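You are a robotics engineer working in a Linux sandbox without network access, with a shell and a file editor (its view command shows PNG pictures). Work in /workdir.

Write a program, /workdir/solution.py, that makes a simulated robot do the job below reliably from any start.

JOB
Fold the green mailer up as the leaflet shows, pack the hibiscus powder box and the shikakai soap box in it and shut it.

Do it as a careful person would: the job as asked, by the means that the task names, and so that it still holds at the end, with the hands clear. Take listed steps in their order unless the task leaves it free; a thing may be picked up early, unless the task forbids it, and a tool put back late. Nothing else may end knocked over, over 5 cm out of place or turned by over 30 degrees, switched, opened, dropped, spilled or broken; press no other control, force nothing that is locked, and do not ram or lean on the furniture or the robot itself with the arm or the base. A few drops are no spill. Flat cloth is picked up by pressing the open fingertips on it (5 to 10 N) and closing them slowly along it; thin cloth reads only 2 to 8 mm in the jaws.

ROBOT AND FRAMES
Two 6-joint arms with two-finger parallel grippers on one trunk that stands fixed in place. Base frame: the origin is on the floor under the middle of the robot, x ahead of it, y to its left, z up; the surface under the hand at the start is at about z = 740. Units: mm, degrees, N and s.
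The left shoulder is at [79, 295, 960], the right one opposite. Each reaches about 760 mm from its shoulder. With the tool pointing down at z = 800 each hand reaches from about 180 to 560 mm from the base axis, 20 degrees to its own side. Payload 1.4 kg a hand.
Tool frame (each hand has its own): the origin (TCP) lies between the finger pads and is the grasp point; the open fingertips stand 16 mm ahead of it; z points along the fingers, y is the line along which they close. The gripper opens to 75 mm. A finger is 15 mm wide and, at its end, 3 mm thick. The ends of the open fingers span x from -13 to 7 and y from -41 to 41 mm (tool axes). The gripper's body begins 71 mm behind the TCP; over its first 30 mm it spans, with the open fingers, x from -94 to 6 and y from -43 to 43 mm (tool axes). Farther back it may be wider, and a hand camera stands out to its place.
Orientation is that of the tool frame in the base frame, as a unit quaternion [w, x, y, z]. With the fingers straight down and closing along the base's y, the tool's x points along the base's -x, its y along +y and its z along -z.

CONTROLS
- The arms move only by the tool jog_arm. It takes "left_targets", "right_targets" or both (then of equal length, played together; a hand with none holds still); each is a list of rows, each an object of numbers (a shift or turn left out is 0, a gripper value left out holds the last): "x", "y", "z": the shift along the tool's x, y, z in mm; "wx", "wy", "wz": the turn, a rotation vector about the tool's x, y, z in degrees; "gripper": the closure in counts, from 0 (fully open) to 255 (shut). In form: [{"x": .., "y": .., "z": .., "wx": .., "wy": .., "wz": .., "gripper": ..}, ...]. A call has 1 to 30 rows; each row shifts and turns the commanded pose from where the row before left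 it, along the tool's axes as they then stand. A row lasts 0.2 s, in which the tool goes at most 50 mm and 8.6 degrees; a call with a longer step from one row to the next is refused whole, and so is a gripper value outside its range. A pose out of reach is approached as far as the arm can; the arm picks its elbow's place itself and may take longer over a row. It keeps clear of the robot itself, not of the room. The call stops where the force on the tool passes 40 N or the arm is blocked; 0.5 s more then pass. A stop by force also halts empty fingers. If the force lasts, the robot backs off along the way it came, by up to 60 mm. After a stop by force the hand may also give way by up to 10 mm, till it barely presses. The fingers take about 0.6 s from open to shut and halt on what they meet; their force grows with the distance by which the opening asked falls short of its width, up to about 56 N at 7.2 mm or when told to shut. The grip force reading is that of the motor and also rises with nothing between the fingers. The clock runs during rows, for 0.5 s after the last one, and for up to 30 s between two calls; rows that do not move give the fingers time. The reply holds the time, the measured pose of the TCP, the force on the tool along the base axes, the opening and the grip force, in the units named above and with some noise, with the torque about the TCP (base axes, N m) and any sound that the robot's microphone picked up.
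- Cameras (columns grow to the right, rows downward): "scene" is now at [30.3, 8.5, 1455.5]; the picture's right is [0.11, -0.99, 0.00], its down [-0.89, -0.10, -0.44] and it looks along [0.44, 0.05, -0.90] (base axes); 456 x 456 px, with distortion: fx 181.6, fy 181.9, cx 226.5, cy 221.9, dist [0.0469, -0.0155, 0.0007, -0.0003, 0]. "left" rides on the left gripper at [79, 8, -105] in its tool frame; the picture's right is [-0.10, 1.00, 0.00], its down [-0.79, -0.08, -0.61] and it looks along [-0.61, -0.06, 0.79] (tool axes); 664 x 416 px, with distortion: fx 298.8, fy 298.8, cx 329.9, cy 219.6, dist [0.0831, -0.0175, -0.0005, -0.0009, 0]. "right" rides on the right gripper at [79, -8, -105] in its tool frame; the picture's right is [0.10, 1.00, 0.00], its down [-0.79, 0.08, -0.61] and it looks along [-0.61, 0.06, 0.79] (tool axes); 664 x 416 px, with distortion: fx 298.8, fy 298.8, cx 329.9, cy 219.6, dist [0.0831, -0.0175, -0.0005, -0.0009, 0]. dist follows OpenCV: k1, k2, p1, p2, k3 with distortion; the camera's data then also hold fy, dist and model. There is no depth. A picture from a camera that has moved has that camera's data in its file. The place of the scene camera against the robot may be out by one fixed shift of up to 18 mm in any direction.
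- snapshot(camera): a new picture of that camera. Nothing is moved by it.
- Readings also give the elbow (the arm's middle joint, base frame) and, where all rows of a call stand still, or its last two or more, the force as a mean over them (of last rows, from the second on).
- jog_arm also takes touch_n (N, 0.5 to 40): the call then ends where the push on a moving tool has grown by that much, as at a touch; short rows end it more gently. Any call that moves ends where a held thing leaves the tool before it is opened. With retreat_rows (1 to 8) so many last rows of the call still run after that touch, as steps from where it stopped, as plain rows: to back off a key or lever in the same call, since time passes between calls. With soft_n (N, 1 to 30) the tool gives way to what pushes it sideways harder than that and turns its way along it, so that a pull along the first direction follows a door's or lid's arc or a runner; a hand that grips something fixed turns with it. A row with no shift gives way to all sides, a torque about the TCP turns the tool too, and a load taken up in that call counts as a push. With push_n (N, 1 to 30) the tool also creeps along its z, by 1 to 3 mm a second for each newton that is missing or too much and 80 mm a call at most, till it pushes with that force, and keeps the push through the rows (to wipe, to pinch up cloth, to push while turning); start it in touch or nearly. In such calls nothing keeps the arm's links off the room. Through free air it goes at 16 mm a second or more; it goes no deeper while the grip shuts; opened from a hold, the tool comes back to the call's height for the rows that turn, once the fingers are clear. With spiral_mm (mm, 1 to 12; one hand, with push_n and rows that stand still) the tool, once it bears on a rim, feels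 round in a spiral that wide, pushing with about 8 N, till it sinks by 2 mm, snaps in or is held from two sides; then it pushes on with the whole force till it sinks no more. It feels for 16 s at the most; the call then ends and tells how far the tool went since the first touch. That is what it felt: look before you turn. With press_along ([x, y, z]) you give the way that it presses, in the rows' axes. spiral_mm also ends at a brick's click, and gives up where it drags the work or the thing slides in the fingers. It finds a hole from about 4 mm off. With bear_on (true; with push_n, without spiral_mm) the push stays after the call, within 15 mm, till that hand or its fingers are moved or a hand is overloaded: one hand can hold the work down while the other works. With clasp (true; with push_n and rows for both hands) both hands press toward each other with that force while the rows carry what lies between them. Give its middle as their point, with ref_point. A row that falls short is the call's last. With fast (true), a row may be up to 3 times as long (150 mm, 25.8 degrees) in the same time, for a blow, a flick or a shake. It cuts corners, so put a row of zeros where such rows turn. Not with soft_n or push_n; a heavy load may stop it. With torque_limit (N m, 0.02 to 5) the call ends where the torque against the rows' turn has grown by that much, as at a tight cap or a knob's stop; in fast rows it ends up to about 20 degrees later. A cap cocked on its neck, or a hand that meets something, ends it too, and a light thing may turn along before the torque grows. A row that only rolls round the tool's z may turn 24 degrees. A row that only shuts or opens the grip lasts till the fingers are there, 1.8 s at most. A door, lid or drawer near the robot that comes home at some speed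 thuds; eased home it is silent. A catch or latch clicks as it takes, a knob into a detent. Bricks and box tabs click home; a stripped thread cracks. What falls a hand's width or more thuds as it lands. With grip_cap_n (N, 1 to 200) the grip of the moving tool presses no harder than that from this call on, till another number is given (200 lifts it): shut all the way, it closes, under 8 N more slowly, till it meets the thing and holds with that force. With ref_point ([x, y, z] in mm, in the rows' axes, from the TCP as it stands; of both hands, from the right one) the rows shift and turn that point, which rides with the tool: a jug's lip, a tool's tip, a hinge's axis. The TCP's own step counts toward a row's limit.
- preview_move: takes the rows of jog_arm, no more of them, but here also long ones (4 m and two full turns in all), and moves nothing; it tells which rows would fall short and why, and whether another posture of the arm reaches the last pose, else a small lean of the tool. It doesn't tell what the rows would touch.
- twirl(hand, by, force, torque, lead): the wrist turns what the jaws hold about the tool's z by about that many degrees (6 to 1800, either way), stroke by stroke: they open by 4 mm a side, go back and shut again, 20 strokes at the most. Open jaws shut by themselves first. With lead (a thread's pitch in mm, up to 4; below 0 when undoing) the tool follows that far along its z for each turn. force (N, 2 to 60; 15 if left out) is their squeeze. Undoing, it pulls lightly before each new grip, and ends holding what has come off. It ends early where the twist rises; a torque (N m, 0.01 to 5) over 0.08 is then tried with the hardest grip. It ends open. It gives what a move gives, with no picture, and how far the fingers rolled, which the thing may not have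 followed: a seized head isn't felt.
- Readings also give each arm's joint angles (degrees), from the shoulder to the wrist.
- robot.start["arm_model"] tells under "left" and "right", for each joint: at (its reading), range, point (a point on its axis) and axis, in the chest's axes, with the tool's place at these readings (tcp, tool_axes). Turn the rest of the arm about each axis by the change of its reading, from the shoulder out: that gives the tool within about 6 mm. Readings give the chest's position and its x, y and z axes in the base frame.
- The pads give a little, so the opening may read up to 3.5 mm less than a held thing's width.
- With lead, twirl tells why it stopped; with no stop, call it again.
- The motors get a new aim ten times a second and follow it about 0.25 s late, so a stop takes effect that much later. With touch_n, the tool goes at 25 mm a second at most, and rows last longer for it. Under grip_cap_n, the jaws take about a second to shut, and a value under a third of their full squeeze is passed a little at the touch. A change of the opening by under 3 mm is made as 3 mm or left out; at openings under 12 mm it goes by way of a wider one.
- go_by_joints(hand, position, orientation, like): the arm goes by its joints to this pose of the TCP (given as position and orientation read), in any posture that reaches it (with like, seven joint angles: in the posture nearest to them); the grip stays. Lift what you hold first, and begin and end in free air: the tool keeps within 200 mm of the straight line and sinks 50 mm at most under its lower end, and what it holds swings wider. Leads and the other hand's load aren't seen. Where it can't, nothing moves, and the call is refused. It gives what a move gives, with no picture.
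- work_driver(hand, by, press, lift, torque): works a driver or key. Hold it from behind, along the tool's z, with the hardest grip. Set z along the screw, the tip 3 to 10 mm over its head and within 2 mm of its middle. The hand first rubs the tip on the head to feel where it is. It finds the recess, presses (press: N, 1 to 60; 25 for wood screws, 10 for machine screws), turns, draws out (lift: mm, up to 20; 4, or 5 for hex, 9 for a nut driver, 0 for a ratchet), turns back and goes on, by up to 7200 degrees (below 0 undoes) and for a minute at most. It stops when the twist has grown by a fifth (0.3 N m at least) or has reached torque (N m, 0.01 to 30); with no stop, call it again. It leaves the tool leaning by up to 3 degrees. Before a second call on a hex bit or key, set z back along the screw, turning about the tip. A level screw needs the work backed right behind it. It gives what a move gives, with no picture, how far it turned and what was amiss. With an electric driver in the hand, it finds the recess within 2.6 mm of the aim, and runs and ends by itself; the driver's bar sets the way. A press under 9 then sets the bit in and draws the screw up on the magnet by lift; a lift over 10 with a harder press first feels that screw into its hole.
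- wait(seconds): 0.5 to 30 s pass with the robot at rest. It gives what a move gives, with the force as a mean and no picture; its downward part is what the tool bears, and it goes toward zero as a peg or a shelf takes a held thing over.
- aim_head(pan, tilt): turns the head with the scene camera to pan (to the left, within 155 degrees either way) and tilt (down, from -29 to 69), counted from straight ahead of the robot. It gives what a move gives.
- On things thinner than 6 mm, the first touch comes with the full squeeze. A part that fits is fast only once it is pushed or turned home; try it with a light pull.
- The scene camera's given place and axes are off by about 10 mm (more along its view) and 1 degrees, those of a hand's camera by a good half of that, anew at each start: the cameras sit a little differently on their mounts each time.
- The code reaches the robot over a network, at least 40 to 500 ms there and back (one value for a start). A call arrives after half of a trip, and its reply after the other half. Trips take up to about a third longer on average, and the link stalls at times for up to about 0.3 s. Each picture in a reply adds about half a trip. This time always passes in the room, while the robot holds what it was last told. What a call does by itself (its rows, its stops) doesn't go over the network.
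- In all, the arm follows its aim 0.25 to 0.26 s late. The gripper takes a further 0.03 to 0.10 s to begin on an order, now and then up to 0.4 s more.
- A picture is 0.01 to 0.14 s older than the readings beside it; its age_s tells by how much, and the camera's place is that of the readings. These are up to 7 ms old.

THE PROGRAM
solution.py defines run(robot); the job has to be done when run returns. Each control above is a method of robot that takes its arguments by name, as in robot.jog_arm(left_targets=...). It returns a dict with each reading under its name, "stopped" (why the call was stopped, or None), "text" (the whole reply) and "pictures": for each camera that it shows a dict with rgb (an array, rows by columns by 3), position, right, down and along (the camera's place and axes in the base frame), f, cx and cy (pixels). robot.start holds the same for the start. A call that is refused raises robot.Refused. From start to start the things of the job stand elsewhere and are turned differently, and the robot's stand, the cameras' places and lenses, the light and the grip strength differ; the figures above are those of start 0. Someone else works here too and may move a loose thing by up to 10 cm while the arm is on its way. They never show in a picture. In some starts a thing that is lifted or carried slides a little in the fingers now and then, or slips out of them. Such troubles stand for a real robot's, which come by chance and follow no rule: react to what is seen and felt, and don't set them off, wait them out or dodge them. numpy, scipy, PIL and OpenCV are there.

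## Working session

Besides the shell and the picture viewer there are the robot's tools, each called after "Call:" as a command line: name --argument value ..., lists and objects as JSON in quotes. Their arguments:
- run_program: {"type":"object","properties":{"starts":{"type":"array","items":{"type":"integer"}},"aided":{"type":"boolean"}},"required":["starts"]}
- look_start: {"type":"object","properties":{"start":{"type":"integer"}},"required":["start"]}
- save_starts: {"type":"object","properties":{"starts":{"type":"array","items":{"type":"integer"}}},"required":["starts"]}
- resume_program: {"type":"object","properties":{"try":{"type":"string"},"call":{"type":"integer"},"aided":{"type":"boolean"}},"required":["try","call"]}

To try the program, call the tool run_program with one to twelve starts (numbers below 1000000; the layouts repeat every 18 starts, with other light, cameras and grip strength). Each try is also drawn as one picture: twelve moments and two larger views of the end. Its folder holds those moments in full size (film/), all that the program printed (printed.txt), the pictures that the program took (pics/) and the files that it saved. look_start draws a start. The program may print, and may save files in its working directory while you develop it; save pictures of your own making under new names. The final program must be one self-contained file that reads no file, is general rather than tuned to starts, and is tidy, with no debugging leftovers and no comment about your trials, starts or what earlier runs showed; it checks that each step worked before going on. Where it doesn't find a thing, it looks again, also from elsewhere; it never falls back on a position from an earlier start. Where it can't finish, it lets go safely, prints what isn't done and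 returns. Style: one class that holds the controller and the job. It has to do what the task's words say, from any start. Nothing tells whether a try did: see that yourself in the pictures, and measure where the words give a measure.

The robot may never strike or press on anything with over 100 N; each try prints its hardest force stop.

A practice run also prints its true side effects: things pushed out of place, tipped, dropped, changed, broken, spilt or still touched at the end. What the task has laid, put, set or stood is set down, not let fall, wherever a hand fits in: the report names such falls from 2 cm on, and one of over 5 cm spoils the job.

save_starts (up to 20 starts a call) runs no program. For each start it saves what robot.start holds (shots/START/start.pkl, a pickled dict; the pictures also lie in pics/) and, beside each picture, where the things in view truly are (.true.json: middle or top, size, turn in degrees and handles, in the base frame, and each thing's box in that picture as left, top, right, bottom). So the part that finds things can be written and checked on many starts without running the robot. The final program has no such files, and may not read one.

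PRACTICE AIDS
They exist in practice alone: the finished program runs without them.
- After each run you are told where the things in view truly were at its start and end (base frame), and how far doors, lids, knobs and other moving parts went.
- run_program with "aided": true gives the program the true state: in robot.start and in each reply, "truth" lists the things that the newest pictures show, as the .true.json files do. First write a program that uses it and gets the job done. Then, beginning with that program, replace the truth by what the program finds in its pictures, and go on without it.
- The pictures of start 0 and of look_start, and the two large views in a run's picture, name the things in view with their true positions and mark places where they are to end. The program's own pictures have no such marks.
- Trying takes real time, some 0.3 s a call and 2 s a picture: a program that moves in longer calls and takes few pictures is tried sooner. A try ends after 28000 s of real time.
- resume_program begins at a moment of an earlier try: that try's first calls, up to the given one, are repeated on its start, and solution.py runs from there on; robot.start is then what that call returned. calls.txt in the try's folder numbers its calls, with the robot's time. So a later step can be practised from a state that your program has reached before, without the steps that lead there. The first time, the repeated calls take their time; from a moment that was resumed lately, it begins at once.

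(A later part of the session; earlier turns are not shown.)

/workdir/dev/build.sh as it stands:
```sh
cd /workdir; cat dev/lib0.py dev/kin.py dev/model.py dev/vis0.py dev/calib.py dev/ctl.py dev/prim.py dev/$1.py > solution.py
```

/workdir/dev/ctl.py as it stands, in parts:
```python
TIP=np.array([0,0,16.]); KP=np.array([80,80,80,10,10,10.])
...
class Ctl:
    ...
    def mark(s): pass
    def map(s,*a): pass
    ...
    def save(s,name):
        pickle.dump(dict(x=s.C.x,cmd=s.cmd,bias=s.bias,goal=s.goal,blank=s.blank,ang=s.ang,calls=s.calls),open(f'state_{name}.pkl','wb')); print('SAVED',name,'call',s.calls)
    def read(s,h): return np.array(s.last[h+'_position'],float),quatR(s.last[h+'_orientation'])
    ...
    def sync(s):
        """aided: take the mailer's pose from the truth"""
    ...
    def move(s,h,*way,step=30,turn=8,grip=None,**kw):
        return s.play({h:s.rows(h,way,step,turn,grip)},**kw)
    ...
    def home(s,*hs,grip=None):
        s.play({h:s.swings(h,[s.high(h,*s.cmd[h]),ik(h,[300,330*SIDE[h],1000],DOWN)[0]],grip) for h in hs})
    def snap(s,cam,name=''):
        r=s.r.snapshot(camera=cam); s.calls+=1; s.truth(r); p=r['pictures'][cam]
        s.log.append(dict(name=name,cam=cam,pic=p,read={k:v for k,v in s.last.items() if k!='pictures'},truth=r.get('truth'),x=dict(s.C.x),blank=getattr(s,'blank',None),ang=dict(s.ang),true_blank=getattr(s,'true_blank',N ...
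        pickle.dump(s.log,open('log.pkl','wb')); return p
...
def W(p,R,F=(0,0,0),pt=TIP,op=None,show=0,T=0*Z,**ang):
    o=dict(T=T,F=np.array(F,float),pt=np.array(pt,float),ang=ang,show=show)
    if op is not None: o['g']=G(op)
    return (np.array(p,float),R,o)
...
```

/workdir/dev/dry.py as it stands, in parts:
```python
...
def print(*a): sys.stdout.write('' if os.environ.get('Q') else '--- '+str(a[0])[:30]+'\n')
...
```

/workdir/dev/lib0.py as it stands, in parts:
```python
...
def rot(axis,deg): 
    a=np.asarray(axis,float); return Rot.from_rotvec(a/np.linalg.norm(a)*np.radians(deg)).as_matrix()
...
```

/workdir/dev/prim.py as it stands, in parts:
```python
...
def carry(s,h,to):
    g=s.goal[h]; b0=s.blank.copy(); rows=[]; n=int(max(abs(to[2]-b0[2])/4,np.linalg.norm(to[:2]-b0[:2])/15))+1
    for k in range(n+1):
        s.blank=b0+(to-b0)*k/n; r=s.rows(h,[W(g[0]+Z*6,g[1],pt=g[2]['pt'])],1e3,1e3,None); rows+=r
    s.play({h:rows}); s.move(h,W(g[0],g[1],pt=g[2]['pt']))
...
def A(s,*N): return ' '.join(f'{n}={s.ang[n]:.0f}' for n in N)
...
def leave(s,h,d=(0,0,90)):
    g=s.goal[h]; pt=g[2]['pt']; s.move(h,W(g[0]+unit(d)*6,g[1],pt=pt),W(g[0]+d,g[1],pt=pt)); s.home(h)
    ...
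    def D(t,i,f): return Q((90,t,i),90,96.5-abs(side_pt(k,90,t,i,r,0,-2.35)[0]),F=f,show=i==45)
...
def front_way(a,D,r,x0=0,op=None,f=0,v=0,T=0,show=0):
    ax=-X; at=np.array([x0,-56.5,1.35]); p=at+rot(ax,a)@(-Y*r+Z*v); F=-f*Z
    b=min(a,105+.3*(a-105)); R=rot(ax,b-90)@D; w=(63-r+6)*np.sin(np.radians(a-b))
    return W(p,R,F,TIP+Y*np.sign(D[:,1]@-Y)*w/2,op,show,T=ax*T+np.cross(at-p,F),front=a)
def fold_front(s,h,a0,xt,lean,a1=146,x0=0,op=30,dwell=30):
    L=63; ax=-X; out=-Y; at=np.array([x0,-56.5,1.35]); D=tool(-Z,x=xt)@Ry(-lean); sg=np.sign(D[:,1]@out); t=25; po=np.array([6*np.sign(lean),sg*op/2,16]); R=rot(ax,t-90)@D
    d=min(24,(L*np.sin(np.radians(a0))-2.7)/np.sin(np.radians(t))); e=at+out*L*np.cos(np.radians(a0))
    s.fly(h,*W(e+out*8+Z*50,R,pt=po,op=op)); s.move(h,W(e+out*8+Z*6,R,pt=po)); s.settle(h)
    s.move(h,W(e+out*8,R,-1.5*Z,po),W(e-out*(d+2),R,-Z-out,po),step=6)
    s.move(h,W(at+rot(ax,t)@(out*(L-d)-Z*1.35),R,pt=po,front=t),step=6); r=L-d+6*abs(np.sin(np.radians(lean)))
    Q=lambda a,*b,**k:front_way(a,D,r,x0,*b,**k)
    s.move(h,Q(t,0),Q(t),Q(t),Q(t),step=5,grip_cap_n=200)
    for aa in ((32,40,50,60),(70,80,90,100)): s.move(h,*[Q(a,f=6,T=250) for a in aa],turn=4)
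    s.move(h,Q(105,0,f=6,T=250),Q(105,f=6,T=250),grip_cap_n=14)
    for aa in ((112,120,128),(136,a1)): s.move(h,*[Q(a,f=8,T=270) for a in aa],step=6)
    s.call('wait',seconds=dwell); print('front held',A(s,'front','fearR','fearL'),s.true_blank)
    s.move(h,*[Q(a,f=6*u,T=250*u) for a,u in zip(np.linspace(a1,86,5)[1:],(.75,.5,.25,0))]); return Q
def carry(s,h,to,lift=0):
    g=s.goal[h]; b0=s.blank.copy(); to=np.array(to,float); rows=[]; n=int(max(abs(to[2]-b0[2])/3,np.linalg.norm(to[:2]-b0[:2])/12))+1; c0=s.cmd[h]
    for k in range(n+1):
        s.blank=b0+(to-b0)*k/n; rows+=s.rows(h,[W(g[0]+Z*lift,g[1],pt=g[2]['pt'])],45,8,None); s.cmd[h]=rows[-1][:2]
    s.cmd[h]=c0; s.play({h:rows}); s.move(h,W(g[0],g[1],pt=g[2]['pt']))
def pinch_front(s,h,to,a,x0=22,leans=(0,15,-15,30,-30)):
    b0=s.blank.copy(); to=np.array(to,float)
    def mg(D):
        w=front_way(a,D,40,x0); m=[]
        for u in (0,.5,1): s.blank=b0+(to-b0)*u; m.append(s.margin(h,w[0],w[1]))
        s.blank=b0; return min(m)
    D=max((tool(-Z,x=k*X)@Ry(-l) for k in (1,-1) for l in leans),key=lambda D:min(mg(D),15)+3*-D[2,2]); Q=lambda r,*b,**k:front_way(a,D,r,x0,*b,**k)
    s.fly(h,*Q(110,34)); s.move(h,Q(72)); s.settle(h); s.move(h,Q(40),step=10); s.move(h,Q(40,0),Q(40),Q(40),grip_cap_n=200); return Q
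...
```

```bash
cd /workdir; cat dev/kin.py dev/geom.py dev/dry.py; for f in 28 29 30; do echo "# e$f"; cat dev/e$f.py; done
```

```text
QLIM=np.array([[-148,173],[-88,118],[2,175],[-88,88],[2,178],[-118,118]],float)
SIDE={'left':1,'right':-1}
def Rx(a):
    c,s=np.cos(np.radians(a)),np.sin(np.radians(a)); return np.array([[1,0,0],[0,c,-s],[0,s,c]])
def Ry(a):
    c,s=np.cos(np.radians(a)),np.sin(np.radians(a)); return np.array([[c,0,s],[0,1,0],[-s,0,c]])
def Rz(a):
    c,s=np.cos(np.radians(a)),np.sin(np.radians(a)); return np.array([[c,-s,0],[s,c,0],[0,0,1]])
def fk(h,q,full=False):
    s=SIDE[h]; R=Rz(-s*q[0]); b=np.array([60,300.*s,960]); sh=b+R@[20,0,0]
    R2=R@Ry(q[1]); el=sh+R2@[0,0,264]
    R3=R2@Ry(q[2]-90); wr=el+R3@[245,0,60]
    R4=R3@Ry(q[3]-90); W=wr+R4@[0,0,-74]
    R5=R4@Rx(s*(q[4]-90)); R6=R5@Rz(s*q[5])
    p=W+R6@[-44,0,-166.3]
    if full: return p,R6@DOWN,[b,sh,el,wr,W],[-s*Z,R[:,1],R[:,1],R[:,1],s*R4[:,0],s*R5[:,2]]
    return p,R6@DOWN
def ik(h,p,Rt):
    s=SIDE[h]; R6=Rt@DOWN; W=np.asarray(p,float)-R6@[-44,0,-166.3]-[60,300.*s,960]
    a=np.degrees(np.arctan2(W[1],W[0])); M=Rz(-a)@R6
    pitch=np.degrees(np.arctan2(M[0,2],M[2,2])); side=np.degrees(-np.arcsin(np.clip(M[1,2],-1,1))); roll=np.degrees(np.arctan2(M[1,0],M[1,1]))
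    w=np.array([np.hypot(W[0],W[1])-20,0,W[2]])-Ry(pitch)@[0,0,-74]
    d=np.hypot(w[0],w[2]); L=np.hypot(245,60)
    c=(d*d-264**2-L*L)/(2*264*L)
    bend=np.degrees(np.arccos(np.clip(c,-1,1)))
    q2=np.degrees(np.arctan2(w[0],w[2])-np.arctan2(L*np.sin(np.radians(bend)),264+L*np.cos(np.radians(bend))))
    q3=bend+np.degrees(np.arctan2(60,245))
    q=np.array([-s*a,q2,q3,pitch+180-q2-q3,90+s*side,s*roll])
    m=min((q-QLIM[:,0]).min(),(QLIM[:,1]-q).min(),(264+L-d)/2)
    return q,m
"""offline helper: hand shapes, clearances, drawings (mailer frame)"""
for _f in ('lib0','kin','model','vis0','calib','ctl'): exec(open(f'/workdir/dev/{_f}.py').read())
from scipy.spatial import ConvexHull
def box(x,y,z): return np.array([[a,b,c] for a in x for b in y for c in z],float)
def hand_parts(op):
    P={}
    sec=[(16,-6,3),(-13,-29,7),(-42,-56,18),(-59,-82,26),(-65,-88,26)]
    for sg in (1,-1):
        for i,(a,b) in enumerate(zip(sec,sec[1:])):
            P[f'f{sg:+d}_{i}']=np.array([[x,sg*(op/2+y),z] for z,x0,t in (a,b) for x in (x0,6) for y in (0,t)],float)
    P['body']=box((-94,6),(-43,43),(-101,-65))
    P['motor']=np.array([[-44+32*np.cos(a),32*np.sin(a),z] for a in np.arange(8)*np.pi/4 for z in (-101,-200)])
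    P['cam']=box((60,105),(-30,30),(-135,-90)); P['strut']=box((-12,70),(-15,15),(-135,-115))
    return P
def sample(V,step=6):
    H=ConvexHull(V); E={tuple(sorted((t[i],t[(i+1)%3]))) for t in H.simplices for i in range(3)}
    return np.concatenate([np.linspace(V[a],V[b],int(np.linalg.norm(V[a]-V[b])/step)+2) for a,b in E]),H.equations
_C={}
def placed(tip,R,op):
    if op not in _C: _C[op]={n:(V,*sample(V)) for n,V in hand_parts(op).items()}
    p=np.asarray(tip,float)-R@TIP; out={}
    for n,(V,S,E) in _C[op].items():
        N=E[:,:3]@R.T; out[n]=(V@R.T+p,S@R.T+p,np.c_[N,E[:,3]-N@p])
    return out
def dist(S,E): return (S@E[:,:3].T+E[:,3]).max(1).min()
def clear_hands(A,B):
    return min((min(dist(a[1],b[2]),dist(b[1],a[2])),n,m) for n,a in A.items() for m,b in B.items())
_G={}
for _n,_v in PANELS.items():
    _p=np.array(_v[3],'f4'); _g=[(x,y,0) for x in np.arange(_p[:,0].min(),_p[:,0].max(),5) for y in np.arange(_p[:,1].min(),_p[:,1].max(),5) if cv2.pointPolygonTest(_p,(float(x),float(y)),False)>0]
    _e=np.concatenate([np.linspace([*a,0],[*b,0],int(np.linalg.norm(a-b)/2)+2) for a,b in zip(_p,np.roll(_p,-1,0))]); _G[_n]=np.r_[_g,_e]
def clear_mailer(A,ang,lim=12):
    F=frames(ang); out={}
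    for n,G in _G.items():
        S=G@F[n][0].T+F[n][1]; d,k=min((dist(S,a[2]),k) for k,a in A.items())
        if d-1.35<lim: out[n]=(round(d-1.35),k)
    z,k=min((a[0][:,2].min(),k) for k,a in A.items())
    if z<lim: out['table']=(round(z),k)
    return out
def draw(scenes,file='/workdir/pics/a.png',sc=.8):
    rows=[]
    for ang,hands in scenes:
        F=frames(ang); ims=[]
        for V,o in ((np.array([X,-Y]),(250,260)),(np.array([X,-Z]),(250,330)),(np.array([Y,-Z]),(230,330))):
            im=np.full((int(430*sc),int(500*sc),3),255,'u1'); f=lambda P:np.round((P@V.T+o)*sc*4).astype('i4')
            for n,v in PANELS.items(): cv2.polylines(im,[f(np.array([[*p,0] for p in v[3]])@F[n][0].T+F[n][1])],True,(0,130,0),1,cv2.LINE_AA,2)
            for A,c in zip(hands,((200,0,0),(0,0,200))):
                for a in A.values(): cv2.polylines(im,[cv2.convexHull(f(a[0]))],True,c,1,cv2.LINE_AA,2)
            ims.append(im)
        rows.append(np.hstack(ims))
    Image.fromarray(np.vstack(rows)).save(file)
def marg(h,tip,R,blank):
    M=Rz(blank[2]); return ik(h,np.array([*blank[:2],TABLE])+M@(np.asarray(tip,float)-R@TIP),M@R)
def padpose(pad,R,op,side):
    """fingertip centre when the finger on the given side (a direction) has its pad tip at pad"""
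    return np.asarray(pad,float)-R[:,1]*np.sign(R[:,1]@side)*op/2
def centre(w):
    o=w[2]; return w[0]+w[1]@(TIP-o['pt'])
def hand(w,op=None):
    op=round((255-w[2]['g'])*75/255) if op is None else op
    return placed(centre(w),w[1],op)
def plate(h,w,blank):
    M=Rz(blank[2]); q,m=marg(h,centre(w),w[1],blank); p,R,pts,ax=fk(h,q,True)
    P=np.concatenate([np.linspace(a,b,6) for a,b in ((pts[2],pts[3]),(pts[3],pts[4]),(pts[4],pts[4]+R[:,2]*80))]+[[p+R@[82,0,-112]]])
    d=np.hypot(np.maximum(P[:,0]-148,0),np.maximum(abs(P[:,2]-883)-10,0)).min()-38
    return q,m,d
def capsules(h,p,R):
    q=ik(h,p,R)[0]; _,_,pts,ax=fk(h,q,True)
    return np.concatenate([np.linspace(a,b,n) for a,b,n in ((pts[2],pts[3],10),(pts[3],pts[4],4),(pts[4],pts[4]+R[:,2]*60,3))])
def report(h,ws,angs,blank,other=None,lim=10):
    for w,ang in zip(ws,angs):
        A=hand(w); q,m,d=plate(h,w,blank)
        print(np.round(w[0]).astype(int),'m %.0f pl %.0f'%(m,d),np.round(q).astype(int),clear_mailer(A,ang,lim),('| hands %.0f %s %s'%clear_hands(A,hand(other)),clear_mailer(hand(other),ang,lim)) if other else '')
from scipy.spatial import cKDTree
def cloud(op,step=9):
    out=[]
    for n,V in hand_parts(op).items():
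        H=ConvexHull(V)
        for t in H.simplices:
            a,b,c=V[t]; k=int(max(np.linalg.norm(a-b),np.linalg.norm(a-c),np.linalg.norm(b-c))/(step/3 if n[-1]=='0' else step))+1
            out+=[a+(b-a)*i/k+(c-a)*j/k for i in range(k+1) for j in range(k+1-i)]
    out=np.array(out); sc=np.where(out[:,2:]>-13,step/3,step); return out[np.unique(np.round(np.c_[out/sc,sc]),axis=0,return_index=True)[1]]-TIP
def search_hold(h,ways,blank,xs,ys,op=0,top=6,ts=(0,15,25,35,45)):
    C={}; P=[]; Mq=[]
    for w,o,ang in ways:
        if o not in C: C[o]=cloud(o)
        P.append(C[o]@w[1].T+centre(w)); F=frames(ang); Mq+=[G@F[n][0].T+F[n][1] for n,G in _G.items() if n!='base']
    Mq=np.unique(np.round(np.concatenate(Mq)/2)*2,axis=0); Mq=Mq[Mq[:,2]>5]
    T=cKDTree(np.concatenate(P)); TM=cKDTree(Mq); c=cloud(op,14); res=[]
    for t in ts:
        for az in (range(0,360,30) if t else [0]):
            for roll in (range(0,360,45) if op==0 else (90,270)):
                ca,sa=cs(az); R=rot([sa,-ca,0],t)@Rz(az+roll)@DOWN; cr=c@R.T
                for x in xs:
                    for y in ys:
                        p=np.array([x,y,2.7]); q,m,pl=plate(h,W(p,R),blank)
                        if m<6 or pl<20: continue
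                        d=T.query(cr+p,distance_upper_bound=45)[0].min()
                        if d<8: continue
                        e=TM.query(cr+p,distance_upper_bound=30)[0].min(); res.append((min(d-4,2*e,2*m,40)+.02*min(d,45)+.02*min(e,30)-t*.01,x,y,t,az,roll,d,e,m))
    for r in sorted(res)[::-1][:top]: sys.stdout.write('   hold score %.0f at (%d,%d) t%d az%d roll%d hands %.0f mailer %.0f m %.0f\n'%r)
def ikv(h,P,Rt):
    """vectorised joint margin and plate clearance"""
    s=SIDE[h]; R6=Rt@DOWN; Wp=P-R6@[-44,0,-166.3]; Wr=Wp-[60,300.*s,960]; a=np.arctan2(Wr[:,1],Wr[:,0]); c,n=np.cos(a)[:,None],np.sin(a)[:,None]
    M0=c*R6[:,0]+n*R6[:,1]; M1=-n*R6[:,0]+c*R6[:,1]; pitch=np.arctan2(M0[:,2],R6[:,2,2]); side=-np.arcsin(np.clip(M1[:,2],-1,1)); roll=np.arctan2(M1[:,0],M1[:,1])
    u=np.hypot(Wr[:,0],Wr[:,1])-20+74*np.sin(pitch); v=Wr[:,2]+74*np.cos(pitch); d=np.hypot(u,v); L=np.hypot(245,60); b=np.arccos(np.clip((d*d-264**2-L*L)/(2*264*L),-1,1))
    q2=np.arctan2(u,v)-np.arctan2(L*np.sin(b),264+L*np.cos(b)); q3=b+np.arctan2(60,245); q=np.degrees(np.c_[-s*a,q2,q3,pitch+np.pi-q2-q3,np.pi/2+s*side,s*roll])
    m=np.minimum(np.minimum(q-QLIM[:,0],QLIM[:,1]-q).min(1),(264+L-d)/2)
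    wr=np.c_[60+(u+20)*c[:,0],0*u,960+v]; Q=np.stack([wr,Wp,Wp+Rt[:,:,2]*80,P+Rt@[82,0,-112]],1)
    return m,np.hypot(np.maximum(Q[...,0]-148,0),np.maximum(abs(Q[...,2]-883)-10,0)).min(1)-38
def feas_map(ways,yaws):
    xs=np.arange(300,541,30); ys=np.arange(150,-251,-50); rows=['']*len(xs)
    for yaw in yaws:
        M=Rz(yaw); B=np.array([[x,y,TABLE] for x in xs for y in ys]); m=np.full(len(B),99.); pl=m.copy()
        for h,w in ways:
            a,b=ikv(h,B+M@(centre(w)-w[1]@TIP),np.broadcast_to(M@w[1],(len(B),3,3))); m=np.minimum(m,a); pl=np.minimum(pl,b)
        ch=np.where(m<3,'.',np.where(pl<12,'p',np.minimum(m//3,9).astype(int).astype(str))).reshape(len(xs),-1)
        rows=[r+' '+''.join(c) for r,c in zip(rows,ch)]
    sys.stdout.write('yaw '+''.join(f'{y:<10d}' for y in yaws)+' (columns y 150..-250)\n'+''.join(f'{x}{r}\n' for x,r in list(zip(xs,rows))[::-1]))
"""dry run of an experiment: python3 dry.py eN [x y yaw]"""
import sys
exec(open('/workdir/dev/geom.py').read()); exec(open('/workdir/dev/prim.py').read()); exec(open(f'/workdir/dev/{sys.argv[1]}.py').read())
class Mock:
    start=None
def _init(s,robot,state=None):
    s.C=Calib(); s.log=[]; s.calls=0; s.mech=[]; s.bias={h:np.zeros(3) for h in SIDE}; s.dry=True
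    S=pickle.load(open(f'/workdir/runs/{state[0]}/state_{state[1]}.pkl','rb')); s.C.x=S['x']; s.cmd=S['cmd']; s.goal=S['goal']; s.blank=S['blank']; s.ang=S['ang']
    if len(sys.argv)>4: s.blank=np.array(sys.argv[2:5],float)
    s.op={h:0 for h in SIDE}; s.true_blank=(0,)*5; s.pend=[]; s.trace=[]; s.all=[]; s.flying=False; s.pose={}; s.shots=[]; Mock.s=s
    s.last={'time':0,**{h+k:v for h in SIDE for k,v in (('_opening',50),('_gripper_force',9),('_wrist_force',np.zeros(3)))}}
def _hand(s,h):
    M,c=s.M(); p,R=s.C.true(h,ik(h,*s.cmd[h])[0]); return placed(M.T@(p+R@TIP-c),M.T@R,s.op[h])
_rows=Ctl.rows
def rows(s,h,way,*a):
    s.pend+=[(h,w) for w in way]; return _rows(s,h,way,*a)
def play(s,paths,**kw):
    for h,v in paths.items():
        if len(v)>6 and (not s.pend or s.flying) and not os.environ.get('Q'):
            oh='left' if h=='right' else 'right'; other=hand(s.pose[oh],s.op[oh]) if s.pose.get(oh) else _hand(s,oh)
            for i,r in list(enumerate(v))[1::2]:
                s.cmd[h]=r[:2]; A=_hand(s,h); D={k:v for k,v in clear_mailer(A,s.ang,6).items()}; c=clear_hands(A,other)[0]
                if D or c<15: sys.stdout.write(f'  FLY {h} {i}/{len(v)} {D} hands {c:.0f}\n')
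        s.flying=False
        s.cmd[h]=v[-1][:2]; g=[r[2] for r in v if r[2] is not None]
        if not s.pend and len(v)>6: s.pose[h]=None
        if not s.pend and g: s.op[h]=round((255-g[-1])*75/255)
    for h,w in s.pend:
        o=w[2]; s.ang.update(o.get('ang',{}))
        if 'g' in o: s.op[h]=round((255-o['g'])*75/255)
        A=hand(w,s.op[h]); q,m,d=plate(h,w,s.blank); oh='left' if h=='right' else 'right'; other=_hand(s,oh); c=clear_hands(A,other)[0]
        if s.pose.get(oh): other=hand(s.pose[oh],s.op[oh]); c=min(c,clear_hands(A,other)[0])
        arms=np.linalg.norm(capsules(h,*s.world(centre(w),w[1]))[:,None]-capsules(oh,*s.cmd[oh]),axis=2).min()
        s.pose[h]=w; s.trace.append((w,s.op[h],dict(s.ang))); s.all.append((h,w))
        if o.get('show'): s.shots.append((dict(s.ang),[A,other]))
        f=lambda D:' '.join(f'{k}:{v[0]}({v[1]})' for k,v in D.items() if v[0]<(8 if v[1][0]!='f' else (-10 if k=='table' else -3) if v[1][-1]=='0' else 0))
        line=f"{h[0]} {np.round(w[0]).astype(int)} m{m:.0f}"+(f' PLATE{d:.0f}' if d<15 else '')+(f' HANDS{c:.0f}' if c<18 else '')+(f' ARMS{arms:.0f}' if arms<130 else '')+' '+f(clear_mailer(A,s.ang)); o2=f(clear_mailer(other,s.ang))
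        if os.environ.get('Q'): continue
        if m<8 or len(line.split('] ')[1].split())>1 or o2 or os.environ.get('V'): sys.stdout.write(line+(' || '+o2 if o2 else '')+(f' q{np.round(q).astype(int)}' if m<8 else '')+'\n')
    s.pend=[]
    for h in paths: s.last[h+'_opening']=s.op[h]
    return True
_fly=Ctl.fly
def fly(s,h,tip,R,o={},grip=None):
    s.flying=True; s.pend.append((h,(tip,R,o))); return _fly(s,h,tip,R,o,grip)
Ctl.__init__=_init; Ctl.rows=rows; Ctl.play=play; Ctl.fly=fly; Ctl.LIMIT=-1e9
Ctl.read=lambda s,h:s.cmd[h]
for k in ('snap','sync','settle','save','call'): setattr(Ctl,k,lambda s,*a,**k:None)
Ctl.sync=lambda s:None
Ctl.guess=lambda s,**k:s.ang.update(k)
def place(s,goal,*a,**k):
    if len(sys.argv)<5: s.blank=np.array(goal,float)
Ctl.mark=lambda s:(setattr(s,'trace',[]),setattr(s,'all',[]))
Ctl.map=lambda s,*y:feas_map(s.all,y)
Ctl.search=lambda s,h,*a,**k:search_hold(h,s.trace,s.blank,*a,**k)
def print(*a): sys.stdout.write('' if os.environ.get('Q') else '--- '+str(a[0])[:30]+'\n')
run(None)
if Mock.s.shots: draw(Mock.s.shots)
# e28
def run(robot):
    s=Ctl(robot,('033_start13','wing')); h='right'; N=('back','lid','wingR','bearR','bearL')
    def say(t): print(t,s.tip(h)-s.goal[h][0],A(s,*N),s.true_blank,s.last[h+'_opening'],s.last[h+'_gripper_force'])
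    hold(s,'left',(-40,-20),aim(35,90),14); s.sync()
    pt=take(s,h,'wingR',{'wingR':s.ang['wingR']},(136,178),-25,1,N[:3],cap=10)
    def P(a,w,b,f=0,op=None,d=0):
        p=on_panel('wingR',dict(back=a,wingR=w),pt+d*np.array(cs(b)),b,1,show=a in(60,160),op=op,F=-f*Z)
        return (p[0],on_panel('wingR',dict(back=min(a,130+(a-130)*.4),wingR=w),pt,b,1)[1],p[2])
    for ks in (((15,27,-22),(30,25,-10)),((45,22,3),(60,18,15)),((75,12,25),(90,5,28)),((105,0,28,1),(120,-5,26,3))):
        s.move(h,*[P(*k) for k in ks],step=14,turn=6); say(ks[-1][0])
    leave(s,"left",(-130,-50,50)); say('alone')
    for ks in (((135,-10,24,4),(145,-10,22,4)),((155,-10,22,4),),((162,-12,25,4),)):
        s.move(h,*[P(*k) for k in ks],step=10,turn=6); say(ks[-1][0])
    s.snap('scene'); s.call('wait',seconds=30); say('held')
    s.move(h,P(145,-10,22,3),P(120,-5,26,2),P(100,0,28),P(88,0,28),step=14); s.move(h,P(88,0,28,0,40),P(88,0,28,0,40),P(88,0,28,0,40,70),grip_cap_n=200)
    s.home(h); s.snap('scene'); s.sync(); say('rest'); s.save('back')
# e29
def run(robot):
    s=Ctl(robot,('033_start13','nominal')); h='right'; N=('innerR','topR','outerR')
    pry(s,h,N,(163.1,0),X,62.2,(15,25,33),-Y,lean=0,dwell=0,d=0); s.guess(innerR=12); assert s.ang['innerR']+s.ang['topR']>4
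    hold(s,"left",(-62,0),leaning(25,0,0),20); s.sync()
    raise_side(s,h,1,s.ang['innerR']+s.ang['topR'],((12,5,20),(30,5,20),(50,5,20),(70,5,20),(90,8,22)),30,-1)
    assert s.ang['outerR']>20; s.save('raised')
    roll_side(s,h,1,28,-1)
    s.home(h); leave(s,'left'); s.snap('scene'); s.sync(); s.save('rolled')
# e30
def run(robot):
    s=Ctl(robot,('033_start13','nominal')); h='right'; N=('front',)
    place(s,(400,-130,-15),tol=35); s.save('placed')
    pry(s,h,N,(22,-56.5),-Y,63,(15,26),-X,dwell=30); s.guess(front=13); assert s.ang['front']>6
    s.save('pried'); s.mark()
    Q=fold_front(s,h,s.ang['front'],-X,LEAN,x0=22)
    s.move(h,Q(86,0),Q(86),grip_cap_n=200); carry(s,h,(400,-80,-55),2); s.move(h,Q(86,30),Q(86),Q(86)); leave(s,h); s.snap('scene'); s.sync(); print(A(s,'front','fearR'),s.blank)
    Q=pinch_front(s,h,(400,-20,-90),s.ang['front'])
    carry(s,h,(400,-20,-90),2); s.move(h,Q(40,30),Q(40),Q(40),Q(90)); s.home(h); s.snap('scene'); s.sync(); print(A(s,'front','fearR'),s.blank); s.save('front')
LEAN=20
```

```bash
cd /workdir; cat dev/vis0.py dev/calib.py; cat runs/055_start13/trace.txt | tail -45; cat dev/mont.py
```

```text
def cam_R(p): return np.array([p['right'],p['down'],p['along']],float).T
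def project(p,P,R=None,t=None):
    R=cam_R(p) if R is None else R; t=p['position'] if t is None else t
    c=(np.asarray(P,float)-t)@R; z=np.maximum(c[...,2],1e-3)
    x=c[...,0]/z;y=c[...,1]/z;k1,k2,p1,p2,k3=p['dist'];r2=np.minimum(x*x+y*y,4.0)
    f=1+r2*(k1+r2*(k2+r2*k3))
    return np.stack([p['f']*(x*f+2*p1*x*y+p2*(r2+2*x*x))+p['cx'],p['fy']*(y*f+p1*(r2+2*y*y)+2*p2*x*y)+p['cy']],-1)
def ortho(p,c,M,box,sc,R=None,t=None):
    xs=np.arange(box[0],box[1],1/sc);ys=np.arange(box[3],box[2],-1/sc)
    gx,gy=np.meshgrid(xs,ys);P=c+np.stack([gx,gy,0*gx],-1)@M.T
    uv=project(p,P,R,t).astype('f4')
    return cv2.remap(p['rgb'],uv[...,0],uv[...,1],cv2.INTER_CUBIC)
from scipy.optimize import least_squares
from scipy.ndimage import map_coordinates,gaussian_filter
def greenness(p):
    im=cv2.GaussianBlur(p['rgb'].astype('f4'),(0,0),.7); return (im[...,1]-im[...,0])/(im.sum(-1)+20)
def orth(R):
    u,_,v=np.linalg.svd(R); return u@v
PO,NO=outline_samples()
def edge_obs(p,g,R,t,w):
    """outline of the flat blank: camera pose (R,t) in the mailer frame; returns points, tangents, pixels"""
    P=PO.copy(); P[:,2]=np.where(((t-P)*NO).sum(1)>0,0,THICK); T=np.cross(NO,Z)
    a=project(p,P,R,t); d=project(p,P+T,R,t)-a; d/=np.linalg.norm(d,axis=1)[:,None]+1e-9
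    n=np.stack([d[:,1],-d[:,0]],1); n*=np.sign(((project(p,P+NO,R,t)-a)*n).sum(1))[:,None]
    s=np.arange(-w-4,w+4.01,.5); uv=a[:,None]+n[:,None]*s[None,:,None]
    q=map_coordinates(g,[uv[...,1],uv[...,0]],order=1,cval=np.nan)
    ok=~np.isnan(q).any(1)&((P-t)@R[:,2]>30); q=np.nan_to_num(q)
    k=np.argmax((q[:,:-6]-q[:,6:])[:,5:-5],1)+8; i=np.arange(len(P))
    hi,lo=q[i,k-7],q[i,k+7]; ok&=(hi>.08)&(lo<-.045)
    mid=(hi+lo)/2; win=q[i[:,None],k[:,None]+np.arange(-5,6)]
    off=s[k]+.5*(np.clip((win-lo[:,None])/(hi-lo+1e-6)[:,None],0,1).sum(1)-5.5)
    return P[ok],n[ok],(a+n*off[:,None])[ok]
def fit_flat(p,R,t,ws=(30,20,12,6,4,3)):
    g=greenness(p); R0,t0=R,t; x=np.zeros(6)
    for w in ws:
        P,n,U=edge_obs(p,g,R,t,w)
        def res(x): return np.r_[((project(p,P,Rot.from_rotvec(x[:3]/200).as_matrix()@R0,t0+x[3:])-U)*n).sum(1),x*.03*(1+w/3)]
        r=least_squares(res,x,loss='cauchy',f_scale=max(.6,w/4)); x=r.x
        R,t=Rot.from_rotvec(x[:3]/200).as_matrix()@R0,t0+x[3:]
    return R,t,(P,n,U,r.fun[:-6])
MOUNT_T={h:np.array([79.2,7.85*s,-104.7]) for h,s in SIDE.items()}
MOUNT_R={h:orth(np.array([[-.0976*s,-.7865,-.6099],[.9952,-.0771*s,-.0598*s],[0,-.6128,.7902]])) for h,s in SIDE.items()}
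def gravity_moments(h,q):
    p,R,pts,ax=fk(h,q,True)
    loads=[((pts[1]+pts[2])/2,1.2,1),((pts[2]+pts[3])/2,1.0,2),((pts[3]+pts[4])/2,.4,3),(pts[4],.4,4),(p+R@[-36,0,-90],.7,5)]
    piv=pts+[pts[4]]
    return np.array([sum(m*9.81e-3*np.cross(c-piv[j],-Z)@ax[j] for c,m,k in loads if k>=j) for j in range(6)])
APEX=np.array([5.5,38.6,16.])
def find_tips(p,h):
    """Pixels of the two open fingertips in a hand camera's picture."""
    g=greenness(p); lum=cv2.GaussianBlur(p['rgb'].astype('f4').mean(-1),(0,0),.7); out={}
    for sg in (1,-1):
        tip,body=project(p,np.array([APEX*[1,sg,1],[-8,43*sg,-30]]),MOUNT_R[h],MOUNT_T[h]); u,v=body.astype(int)
        g0=np.median(g[v-6:v+7,u-6:u+7]); l0=np.median(lum[v-6:v+7,u-6:u+7])
        x0,y0=int(tip[0])-70,int(tip[1])-45
        big=lambda a: cv2.resize(a[y0:y0+150,x0:x0+140],None,fx=4,fy=4,interpolation=cv2.INTER_LINEAR)
        G=big(g)-g0; m=((G<.075)&(G>-.055)&(big(lum)<2.2*l0+25)).astype('u1')
        m=cv2.morphologyEx(m,cv2.MORPH_OPEN,cv2.getStructuringElement(cv2.MORPH_ELLIPSE,(15,15)))
        n,lab=cv2.connectedComponents(m); k=lab[min((v-y0)*4,599),np.clip((u-x0)*4,0,559)]
        if k==0: continue
        ys,xs=np.nonzero(lab==k); d=unit(tip-body); s=xs*d[0]+ys*d[1]; top=s>s.max()-8
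        c=np.array([xs[top].mean(),ys[top].mean()]); c+=d*(s.max()-c@d)
        width=(s>s.max()-60).sum()/16
        if 110<width<260: out[sg]=(c-1.5)/4+[x0,y0]
    return out
class Calib:
    """Per arm: joint offsets 0:6, sag 6:9, base shift 9:12, base tilt 12:14, camera shift 14:17, camera turn 17:20."""
    SIG=np.r_[.5,.6,.6,2.5,2,2.5, .06,.08,.3, 9,6,5, .3,.5, 4,4,4, .3,.3,.3]
    MEAN=np.r_[0,0,0,0,0,0, .03,.03,.25, 0,0,0, 0,0, 0,0,0, 0,0,0]
    def __init__(s):
        s.x={h:s.MEAN.copy() for h in SIDE}; s.views=[]; s.tips={h:[] for h in SIDE}; s.pic={}
    def true(s,h,q,x=None,g=None):
        x=s.x[h] if x is None else x; g=gravity_moments(h,q) if g is None else g
        p,R=fk(h,q+x[:6]+np.r_[0,x[6:9]*g[1:4],0,0]); b=np.array([60,300.*SIDE[h],960]); T=Rx(x[12])@Ry(x[13])
        return b+x[9:12]+T@(p-b),T@R
    def joints(s,h,p,R):
        x=s.x[h]; b=np.array([60,300.*SIDE[h],960]); T=Rx(x[12])@Ry(x[13])
        q=ik(h,b+T.T@(p-b-x[9:12]),T.T@R)[0]-x[:6]
        return q-np.r_[0,x[6:9]*gravity_moments(h,q)[1:4],0,0]
    def mount(s,h,x=None):
        x=s.x[h] if x is None else x
        return Rot.from_rotvec(np.radians(x[17:20])).as_matrix()@MOUNT_R[h],MOUNT_T[h]+x[14:17]
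    def camera(s,h,q,x=None,g=None):
        p,R=s.true(h,q,x,g); C,t=s.mount(h,x); return R@C,p+R@t
    def pic_joints(s,h,p):
        R=orth(cam_R(p))@MOUNT_R[h].T; return ik(h,p['position']-R@MOUNT_T[h],R)[0]
    def add_flat(s,h,p,blank):
        q=s.pic_joints(h,p); R,t=s.camera(h,q); M=Rz(blank[2]); c=np.array([*blank[:2],TABLE]); s.pic[h]=p
        R,t,(P,n,U,e)=fit_flat(p,M.T@R,M.T@(t-c))
        ok=abs(e)<1.2
        if ok.sum()<60 or ok.mean()<.7: return False
        k=max(1,ok.sum()//50); s.views.append((h,q,gravity_moments(h,q),P[ok][::k],n[ok][::k],U[ok][::k])); return True
    def solve(s,blank,sig=(8,8,2)):
        hs=list(SIDE); blank=np.array(blank,float)
        def res(v):
            b=blank+v[:3]; M=Rz(b[2]); c=np.array([*b[:2],TABLE]); X={h:v[3+20*i:23+20*i] for i,h in enumerate(hs)}; out=[v[:3]/sig]
            for h,q,g,P,n,U in s.views: out.append(((project(s.pic[h],c+P@M.T,*s.camera(h,q,X[h],g))-U)*n).sum(1)*.5)
            for h in hs:
                out.append((X[h]-s.MEAN)/s.SIG)
                for P,U in s.tips[h]: out.append((project(s.pic[h],P,*s.mount(h,X[h]))-U)*2)
            return np.concatenate(out)
        r=least_squares(res,np.r_[0,0,0,s.x['left'],s.x['right']],loss='soft_l1',f_scale=2,x_scale=np.r_[sig,s.SIG,s.SIG],max_nfev=12)
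        s.x={h:r.x[3+20*i:23+20*i] for i,h in enumerate(hs)}; s.rms=np.std(r.fun)
        return blank+r.x[:3]
68 r* g217,7,62 e-1,-3,-5 F-2,-1,-2 op0.0/42 mv57,30,1,17,0 
69  mv57,30,1,17,0 
71 l* g-105,186,60 e1,1,4 F-0,-0,2 op0.0/41 mv-0,0,1,0,0 
72 l* g-105,186,1 e2,2,0 F1,0,7 op0.0/41 mv-0,0,1,0,0 
73 l* g-158,126,1 e4,-1,1 F6,1,6 op0.0/42 mv-13,-32,1,11,0 
74 l* g-154,125,62 e2,1,-4 F1,0,-2 op0.0/42 mv-13,-32,1,11,0 
75  mv-13,-32,1,11,0 
77 r* g22,-122,50 e2,-1,2 F1,0,1 op72.5/0 mv0,0,1,-0,0 
78 r* g22,-122,7 e1,-2,3 F-0,0,1 op72.5/0 mv0,0,1,-0,0 
79 r* g22,-122,7 e-0,0,-0 F-1,-0,0 op72.5/0 mv0,0,1,-0,0 
80 r* g22,-86,1 e2,-1,-2 F0,-0,17 op72.5/0 mv0,0,0,-0,0 
81 r* g22,-86,1 e1,-0,-2 F-1,-2,16 op69.1/10 mv0,-1,0,-0,0 
82 r* g22,-52,3 e1,0,-2 F-1,-3,17 op68.5/7 mv0,-1,0,-0,0 front=16
83 r* g22,-52,3 e2,1,-3 F-4,-4,16 op65.3/7 mv0,0,0,-0,0 front=27
85 r* g22,-52,3 e1,-2,1 F-0,-1,4 op74.8/0 mv2,7,1,-0,0 front=11
86 r* g22,-49,49 e1,-1,-6 F-3,-3,-0 op75.0/0 mv2,7,1,-0,0 
87 r* g22,-126,51 e2,-0,1 F0,0,2 op30.0/0 mv-0,-0,1,-0,0 
88 r* g22,-126,7 e-1,1,1 F-2,-0,2 op30.0/0 mv-0,-0,1,-0,0 
89 r* g22,-126,7 e2,-1,-0 F-2,1,1 op30.0/0 mv-0,-0,1,-0,0 
90 r* g22,-126,7 e2,-1,-0 F-1,-0,1 op30.0/0 mv-0,-0,1,-0,0 
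91 r* g22,-126,7 e0,0,-0 F0,-2,1 op30.0/0 mv-0,-0,1,-0,0 
92 r* g22,-95,1 e1,-1,2 F-0,-1,2 op30.0/0 mv-0,4,1,-0,0 
93 r* g22,-95,18 e-2,-2,-4 F-0,0,1 op30.2/0 mv-2,5,7,-0,2 
94 r* g22,-96,20 e1,1,3 F-0,1,2 op2.5/54 mv-6,3,3,-0,2 front=22 back=2
95 r* g22,-78,39 e-1,-2,-2 F-1,-1,6 op2.5/54 mv-8,1,0,-0,0 front=58 back=0
96 r* g22,-49,44 e-1,-1,-2 F-2,-4,6 op2.5/54 mv-8,-0,0,-0,0 front=99
97 r* g22,-45,43 e-1,-1,-2 F-2,-3,6 op2.9/18 mv-8,-0,0,-0,0 front=104
98 r* g22,-30,36 e-1,-10,4 F-0,-2,8 op2.7/18 mv-8,-0,0,-0,0 front=115
99 r* g22,-20,26 e-1,-15,10 F-3,-6,13 op3.1/17 mv-8,-0,0,-0,0 front=125
101 r* g22,-60,45 e1,1,-0 F2,2,-1 op2.9/16 mv-7,0,1,-0,0 front=87
102 r* g22,-60,45 e2,-1,-1 F-3,-1,1 op2.5/54 mv-7,0,1,-0,0 
103 r* g22,-60,47 e-0,2,-1 F0,-2,0 op2.5/54 mv-9,0,2,1,1 front=85
104 r* g22,-60,45 e-1,2,1 F1,-1,1 op2.5/54 mv-10,1,2,0,1 
105 r* g22,-60,45 e-1,2,1 F0,-1,0 op29.6/0 mv-10,1,1,0,0 front=74
106 r* g22,-60,135 e-2,-3,-3 F-0,1,-2 op29.6/0 mv-10,1,1,0,0 
107  mv-10,1,1,0,0 wingL=1
109 r* g22,-87,107 e1,0,3 F-0,-0,1 op34.6/0 mv-0,0,1,-0,0 
110 r* g22,-76,71 e0,1,3 F1,-0,2 op34.6/0 mv-0,0,1,-0,0 
111 r* g22,-76,71 e0,-0,0 F0,0,1 op34.6/0 mv-0,0,1,-0,0 
112 r* g22,-67,40 e-0,0,-1 F-1,-1,2 op34.6/0 mv-0,0,1,-0,0 
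113 r* g22,-67,40 e0,-0,-1 F1,0,1 op2.5/54 mv-0,0,1,-0,0 
114 r* g22,-67,42 e-1,-0,-2 F4,-2,1 op2.3/54 mv-0,-1,1,0,0 
115 r* g22,-67,40 e-1,-0,-0 F1,0,0 op2.3/55 mv-0,-1,1,0,0 
116 r* g22,-81,88 e0,-1,-5 F0,1,-0 op30.4/0 mv-0,-1,1,0,0 
117  mv-0,-1,1,0,0 
import sys,glob
from PIL import Image
# usage: mont.py cols scale files...
cols=int(sys.argv[1]);sc=float(sys.argv[2]);f=sys.argv[3:]
ims=[Image.open(x).convert('RGB') for x in f]
ims=[i.rotate(180) if i.size==(664,416) else i for i in ims]
w=int(max(i.size[0] for i in ims)*sc);h=int(max(i.size[1] for i in ims)*sc)
W=Image.new('RGB',(w*cols,h*((len(f)+cols-1)//cols)))
from PIL import ImageDraw
for i,x in enumerate(ims):
    W.paste(x.resize((int(x.size[0]*sc),int(x.size[1]*sc)),Image.LANCZOS),(w*(i%cols),h*(i//cols)))
    ImageDraw.Draw(W).text((w*(i%cols)+3,h*(i//cols)+3),f[i].split('/')[-1],fill=(255,255,0))
W.save('/workdir/pics/a.png')
```

View /workdir/start0/pics/000_scene.png

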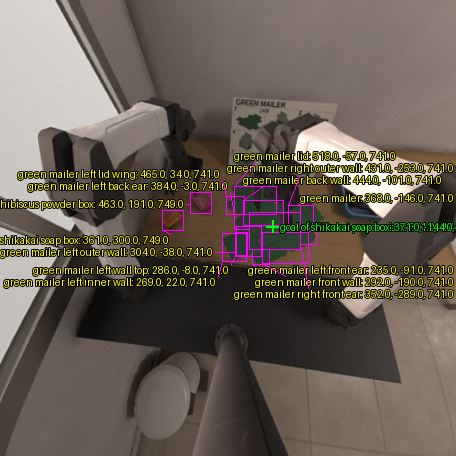

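```bash
cd /workdir/dev; python3 - <<'E'
import re
s=open('prim.py').read()
s=s.replace("""    b=min(a,105+.3*(a-105)); R=rot(ax,b-90)@D; w=(63-r+6)*np.sin(np.radians(a-b))
    return W(p,R,F,TIP+Y*np.sign(D[:,1]@-Y)*w/2,op,show,T=ax*T+np.cross(at-p,F),front=a)""","""    return W(p,rot(ax,a-90)@D,F,TIP,op,show,T=ax*T+np.cross(at-p,F),front=a)""")
s=s.replace("""    s.move(h,Q(105,0,f=6,T=250),Q(105,f=6,T=250),grip_cap_n=14)
    for aa in ((112,120,128),(136,a1)): s.move(h,*[Q(a,f=8,T=270) for a in aa],step=6)""","""    for aa in ((110,120,128),(136,a1)): s.move(h,*[Q(a,f=8,T=270,show=a==a1) for a in aa],turn=4)""")
open('prim.py','w').write(s)
E
cat > e31.py <<'E'
def run(robot):
    s=Ctl(robot,('055_start13','pried')); h='right'; s.mark()
    Q=fold_front(s,h,s.ang['front'],-X,LEAN,x0=22,a1=145); s.map(-45,-30,-15,0,15,30)
    s.move(h,Q(86,0),Q(86),grip_cap_n=200); carry(s,h,(400,-80,-55),2); s.move(h,Q(86,30),Q(86),Q(86)); leave(s,h); s.snap('scene'); s.sync(); print(A(s,'front','fearR'),s.blank)
    Q=pinch_front(s,h,(390,-20,-90),s.ang['front'])
    carry(s,h,(390,-20,-90),2); s.move(h,Q(40,30),Q(40),Q(40),Q(90)); s.home(h); s.snap('scene'); s.sync(); print(A(s,'front','fearR'),s.blank); s.save('front')
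LEAN=float(os.environ.get('LEAN',30))
E
for l in 20 30 38; do echo LEAN $l; LEAN=$l python3 dry.py e31 | head -32; done
```

```text
LEAN 20
r [ 22 -21  26] m-11  q[ 39  82  37  99 137  60]
--- front held
yaw -45       -30       -15       0         15        30         (columns y 150..-250)
540 ......... ......... ......... ......... ......... .........
510 ......... ......... ......... .......3. ......... .........
480 ......... ......... ........4 ......173 .....3... .........
450 ......... ......... .......16 ......575 .....73.. .........
420 ......... ......... .......37 ......676 ....275.. ...2.....
390 ......... ........2 .......47 .....1776 ....5771. ...64....
360 ......... ........p ......157 .....2776 ....5772. ...772...
330 ........p .......pp ......ppp .....3776 ....5773. ...774...
300 ......... .......pp ......ppp .....3776 ....4774. ..17762..
--- front=86 fearR=0
--- front=86 fearR=0
LEAN 30
r [ 22 -20  27] m5  q[ 42  72  58  83 144  58]
--- front held
yaw -45       -30       -15       0         15        30         (columns y 150..-250)
540 ......... ......... ........3 ......276 .....3... .........
510 ......... ......... .......27 ......676 ....364.. .........
480 ......... ......... .......57 .....2766 ....5662. ..12.....
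450 ......... ........3 ......287 .....5766 ....7666. ..364....
420 ......... ........5 ......376 .....8766 ...276661 ..5665...
390 ......... ........p ......476 ....17666 ...476662 ..66663..
360 ......... ........p ......466 ....27666 ...676663 ..76665..
330 ......... ........p ......ppp ....26666 ...576673 ..866661.
300 ......... ........p .......pp ....ppppp ...476674 ..876672.
--- front=86 fearR=0
--- front=86 fearR=0
LEAN 38
r [  22 -126    7] m1 table:3(cam) q[-20  53 155 -87  40  49]
r [  22 -126    1] m-0 table:-3(cam) q[-20  55 154 -88  40  49]
r [ 22 -95   1] m-6 fearL:0(cam) table:-3(cam) q[-13  57 154 -94  46  54]
r [ 22 -95  18] m-3 fearL:4(cam) q[-13  52 156 -91  46  54]
r [ 22 -97  20] m-6 fearL:6(cam) table:1(cam) q[-14  56 156 -94  45  53]
r [ 22 -97  20] m-6 fearL:6(cam) table:1(cam) q[-14  56 156 -94  45  53]
r [ 22 -97  20] m-6 fearL:6(cam) table:1(cam) q[-14  56 156 -94  45  53]
r [ 22 -97  20] m-6 fearL:6(cam) table:1(cam) q[-14  56 156 -94  45  53]
r [ 22 -95  25] m6 fearL:6(cam) q[-11  46 158 -82  52  48]
r [ 22 -91  30] m15 fearL:6(cam)
r [ 22 -86  36] m16 fearL:6(cam)
r [ 22 -79  40] m20 fearL:6(cam)
r [ 22 -72  44] m25 fearL:6(cam)
r [ 22 -64  46] m32 fearL:6(cam)
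r [ 22 -57  46] m39 fearL:6(cam)
r [ 22 -49  46] m48 fearL:6(cam)
r [ 22 -41  44] m48 fearL:6(cam)
r [ 22 -34  40] m41 fearL:6(cam)
r [ 22 -29  37] m37 fearL:6(cam)
r [ 22 -24  33] m33 fearL:6(cam)
r [ 22 -20  27] m17 fearL:6(cam)
--- front held
r [ 22 -27  36] m35 fearL:6(cam)
r [ 22 -37  42] m44 fearL:6(cam)
r [ 22 -48  46] m49 fearL:6(cam)
r [ 22 -60  46] m36 fearL:6(cam)
yaw -45       -30       -15       0         15        30         (columns y 150..-250)
540 ......... ......... .......48 .....3887 ....7763. .........
510 ......... ........3 ......288 .....6876 ...38765. ..442....
480 ......... ........3 ......588 ....18876 ...587654 ..7764...
450 ......... ........1 ......378 ....48876 ...787655 .287654..
420 ......... ......... ......167 ....47865 ..1887655 .3876551.
```

```bash
cd /workdir; sed -i 's/^LEAN=.*/LEAN=30/' dev/e31.py; sh dev/build.sh e31
```

```text
(no output)
```

Call:
resume_program --try "055_start13" --call 86 --aided true

```text
start 13: the program ran to its end; ended at 273 s after 31 calls; force stops 0; side effects: none; picture: runs/056_start13/film.png
truly, at the start (base frame, mm): green mailer middle [409.0, -35.0, 741.0], turned -80.0 degrees; hibiscus powder box middle [502.0, 205.0, 749.0], turned 17.0 degrees; green mailer inside top [413.0, -35.0, 743.0], turned -80.0 degrees; shikakai soap box middle [372.0, 252.0, 749.0], turned -177.0 degrees; green mailer left inner wall middle [376.0, 156.0, 741.0], turned to 0.0 degrees (shut 90.0, open 0.0); green mailer left wall top middle [382.0, 122.0, 741.0], turned to 0.0 degrees (shut 90.0, open 0.0); green mailer left outer wall middle [388.0, 88.0, 741.0], turned to -0.0 degrees (shut 90.0, open 0.0); green mailer left front ear middle [304.0, 63.0, 741.0], turned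 to -0.0 degrees (shut 90.0, open 0.0); folded uniform shorts middle [378.0, -617.0, 763.0], turned -90.0 degrees; green mailer left back ear middle [475.0, 93.0, 741.0], turned to 0.0 degrees (shut 90.0, open 0.0); folded uniform shorts middle [366.0, -627.0, 747.0], turned -91.0 degrees; green mailer right inner wall middle [442.0, -227.0, 741.0], turned to 0.0 degrees (shut 90.0, open 0.0); green mailer left lid wing middle [563.0, 98.0, 741.0], turned to 0.0 degrees (shut 90.0, open 0.0); green mailer front wall middle [323.0, -50.0, 741.0], turned to 0.0 degrees (shut 90.0, open 0.0); green mailer right front ear middle [343.0, -163.0, 741.0], turned to -0.0 degrees (shut 90.0, open 0.0); green mailer right wall top middle [436.0, -193.0, 741.0], turned to 0.0 degrees (shut 90.0, open 0.0)
truly, at the end (base frame, mm): green mailer middle [390.0, -20.0, 742.0], turned -90.0 degrees; hibiscus powder box middle [507.0, 213.0, 749.0], turned 15.0 degrees; green mailer inside top [394.0, -20.0, 743.0], turned -90.0 degrees; shikakai soap box middle [372.0, 252.0, 749.0], turned -177.0 degrees; green mailer right inner wall middle [391.0, -214.0, 742.0], turned to 0.1 degrees (shut 90.0, open 0.0); green mailer right front ear middle [331.0, -135.0, 772.0], turned to -1.0 degrees (shut 90.0, open 0.0); green mailer right wall top middle [391.0, -180.0, 742.0], turned to -0.1 degrees (shut 90.0, open 0.0); green mailer left inner wall middle [389.0, 174.0, 742.0], turned to 0.0 degrees (shut 90.0, open 0.0); green mailer right outer wall middle [391.0, -145.0, 742.0], turned to 0.5 degrees (shut 90.0, open 0.0); green mailer left front ear middle [330.0, 95.0, 772.0], turned to -1.0 degrees (shut 90.0, open 0.0); green mailer left wall top middle [389.0, 140.0, 742.0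], turned to 0.2 degrees (shut 90.0, open 0.0); green mailer left outer wall middle [390.0, 105.0, 742.0], turned to 0.0 degrees (shut 90.0, open 0.0); green mailer right back ear middle [477.0, -134.0, 742.0], turned to 0.7 degrees (shut 90.0, open 0.0); folded uniform shorts middle [378.0, -617.0, 763.0], turned -90.0 degrees; green mailer front wall middle [331.0, -20.0, 773.0], turned to 85.4 degrees (shut 90.0, open 0.0); folded uniform shorts middle [366.0, -627.0, 747.0], turned -91.0 degrees
truly, parts that move: green mailer left inner wall turns from 90 (shut) to 0 (open) degrees: 0 at the start, 0 to 0.1 on the way, 0 at the end; green mailer left wall top turns from 90 (shut) to 0 (open) degrees: 0 at the start, -0.1 to 0.3 on the way, 0.2 at the end; green mailer left outer wall turns from 90 (shut) to 0 (open) degrees: -0 at the start, -0 to 0.2 on the way, 0 at the end; green mailer left front ear turns from 90 (shut) to 0 (open) degrees: -0 at the start, -14.3 to 0.1 on the way, -1 at the end; green mailer left back ear turns from 90 (shut) to 0 (open) degrees: 0 at the start, 0 to 0.2 on the way, 0.2 at the end; green mailer right inner wall turns from 90 (shut) to 0 (open) degrees: 0 at the start, 0 to 0.1 on the way, 0.1 at the end; green mailer left lid wing turns from 90 (shut) to 0 (open) degrees: 0 at the start, 0 to 0.2 on the way, 0.2 at the end; green mailer front wall turns from 90 (shut) to 0 (open) degrees: 0 at the start, 0 to 143.2 on the way, 85.4 at the end
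front held front=143 fearR=-14 fearL=-14 (392.0, -119.0, 741.0, -16.0, 0)
front=86 fearR=-1 [396.2 -71.7 -54.9]
front=85 fearR=-1 [390.4 -19.9 -89.7]
SAVED front call 117
```

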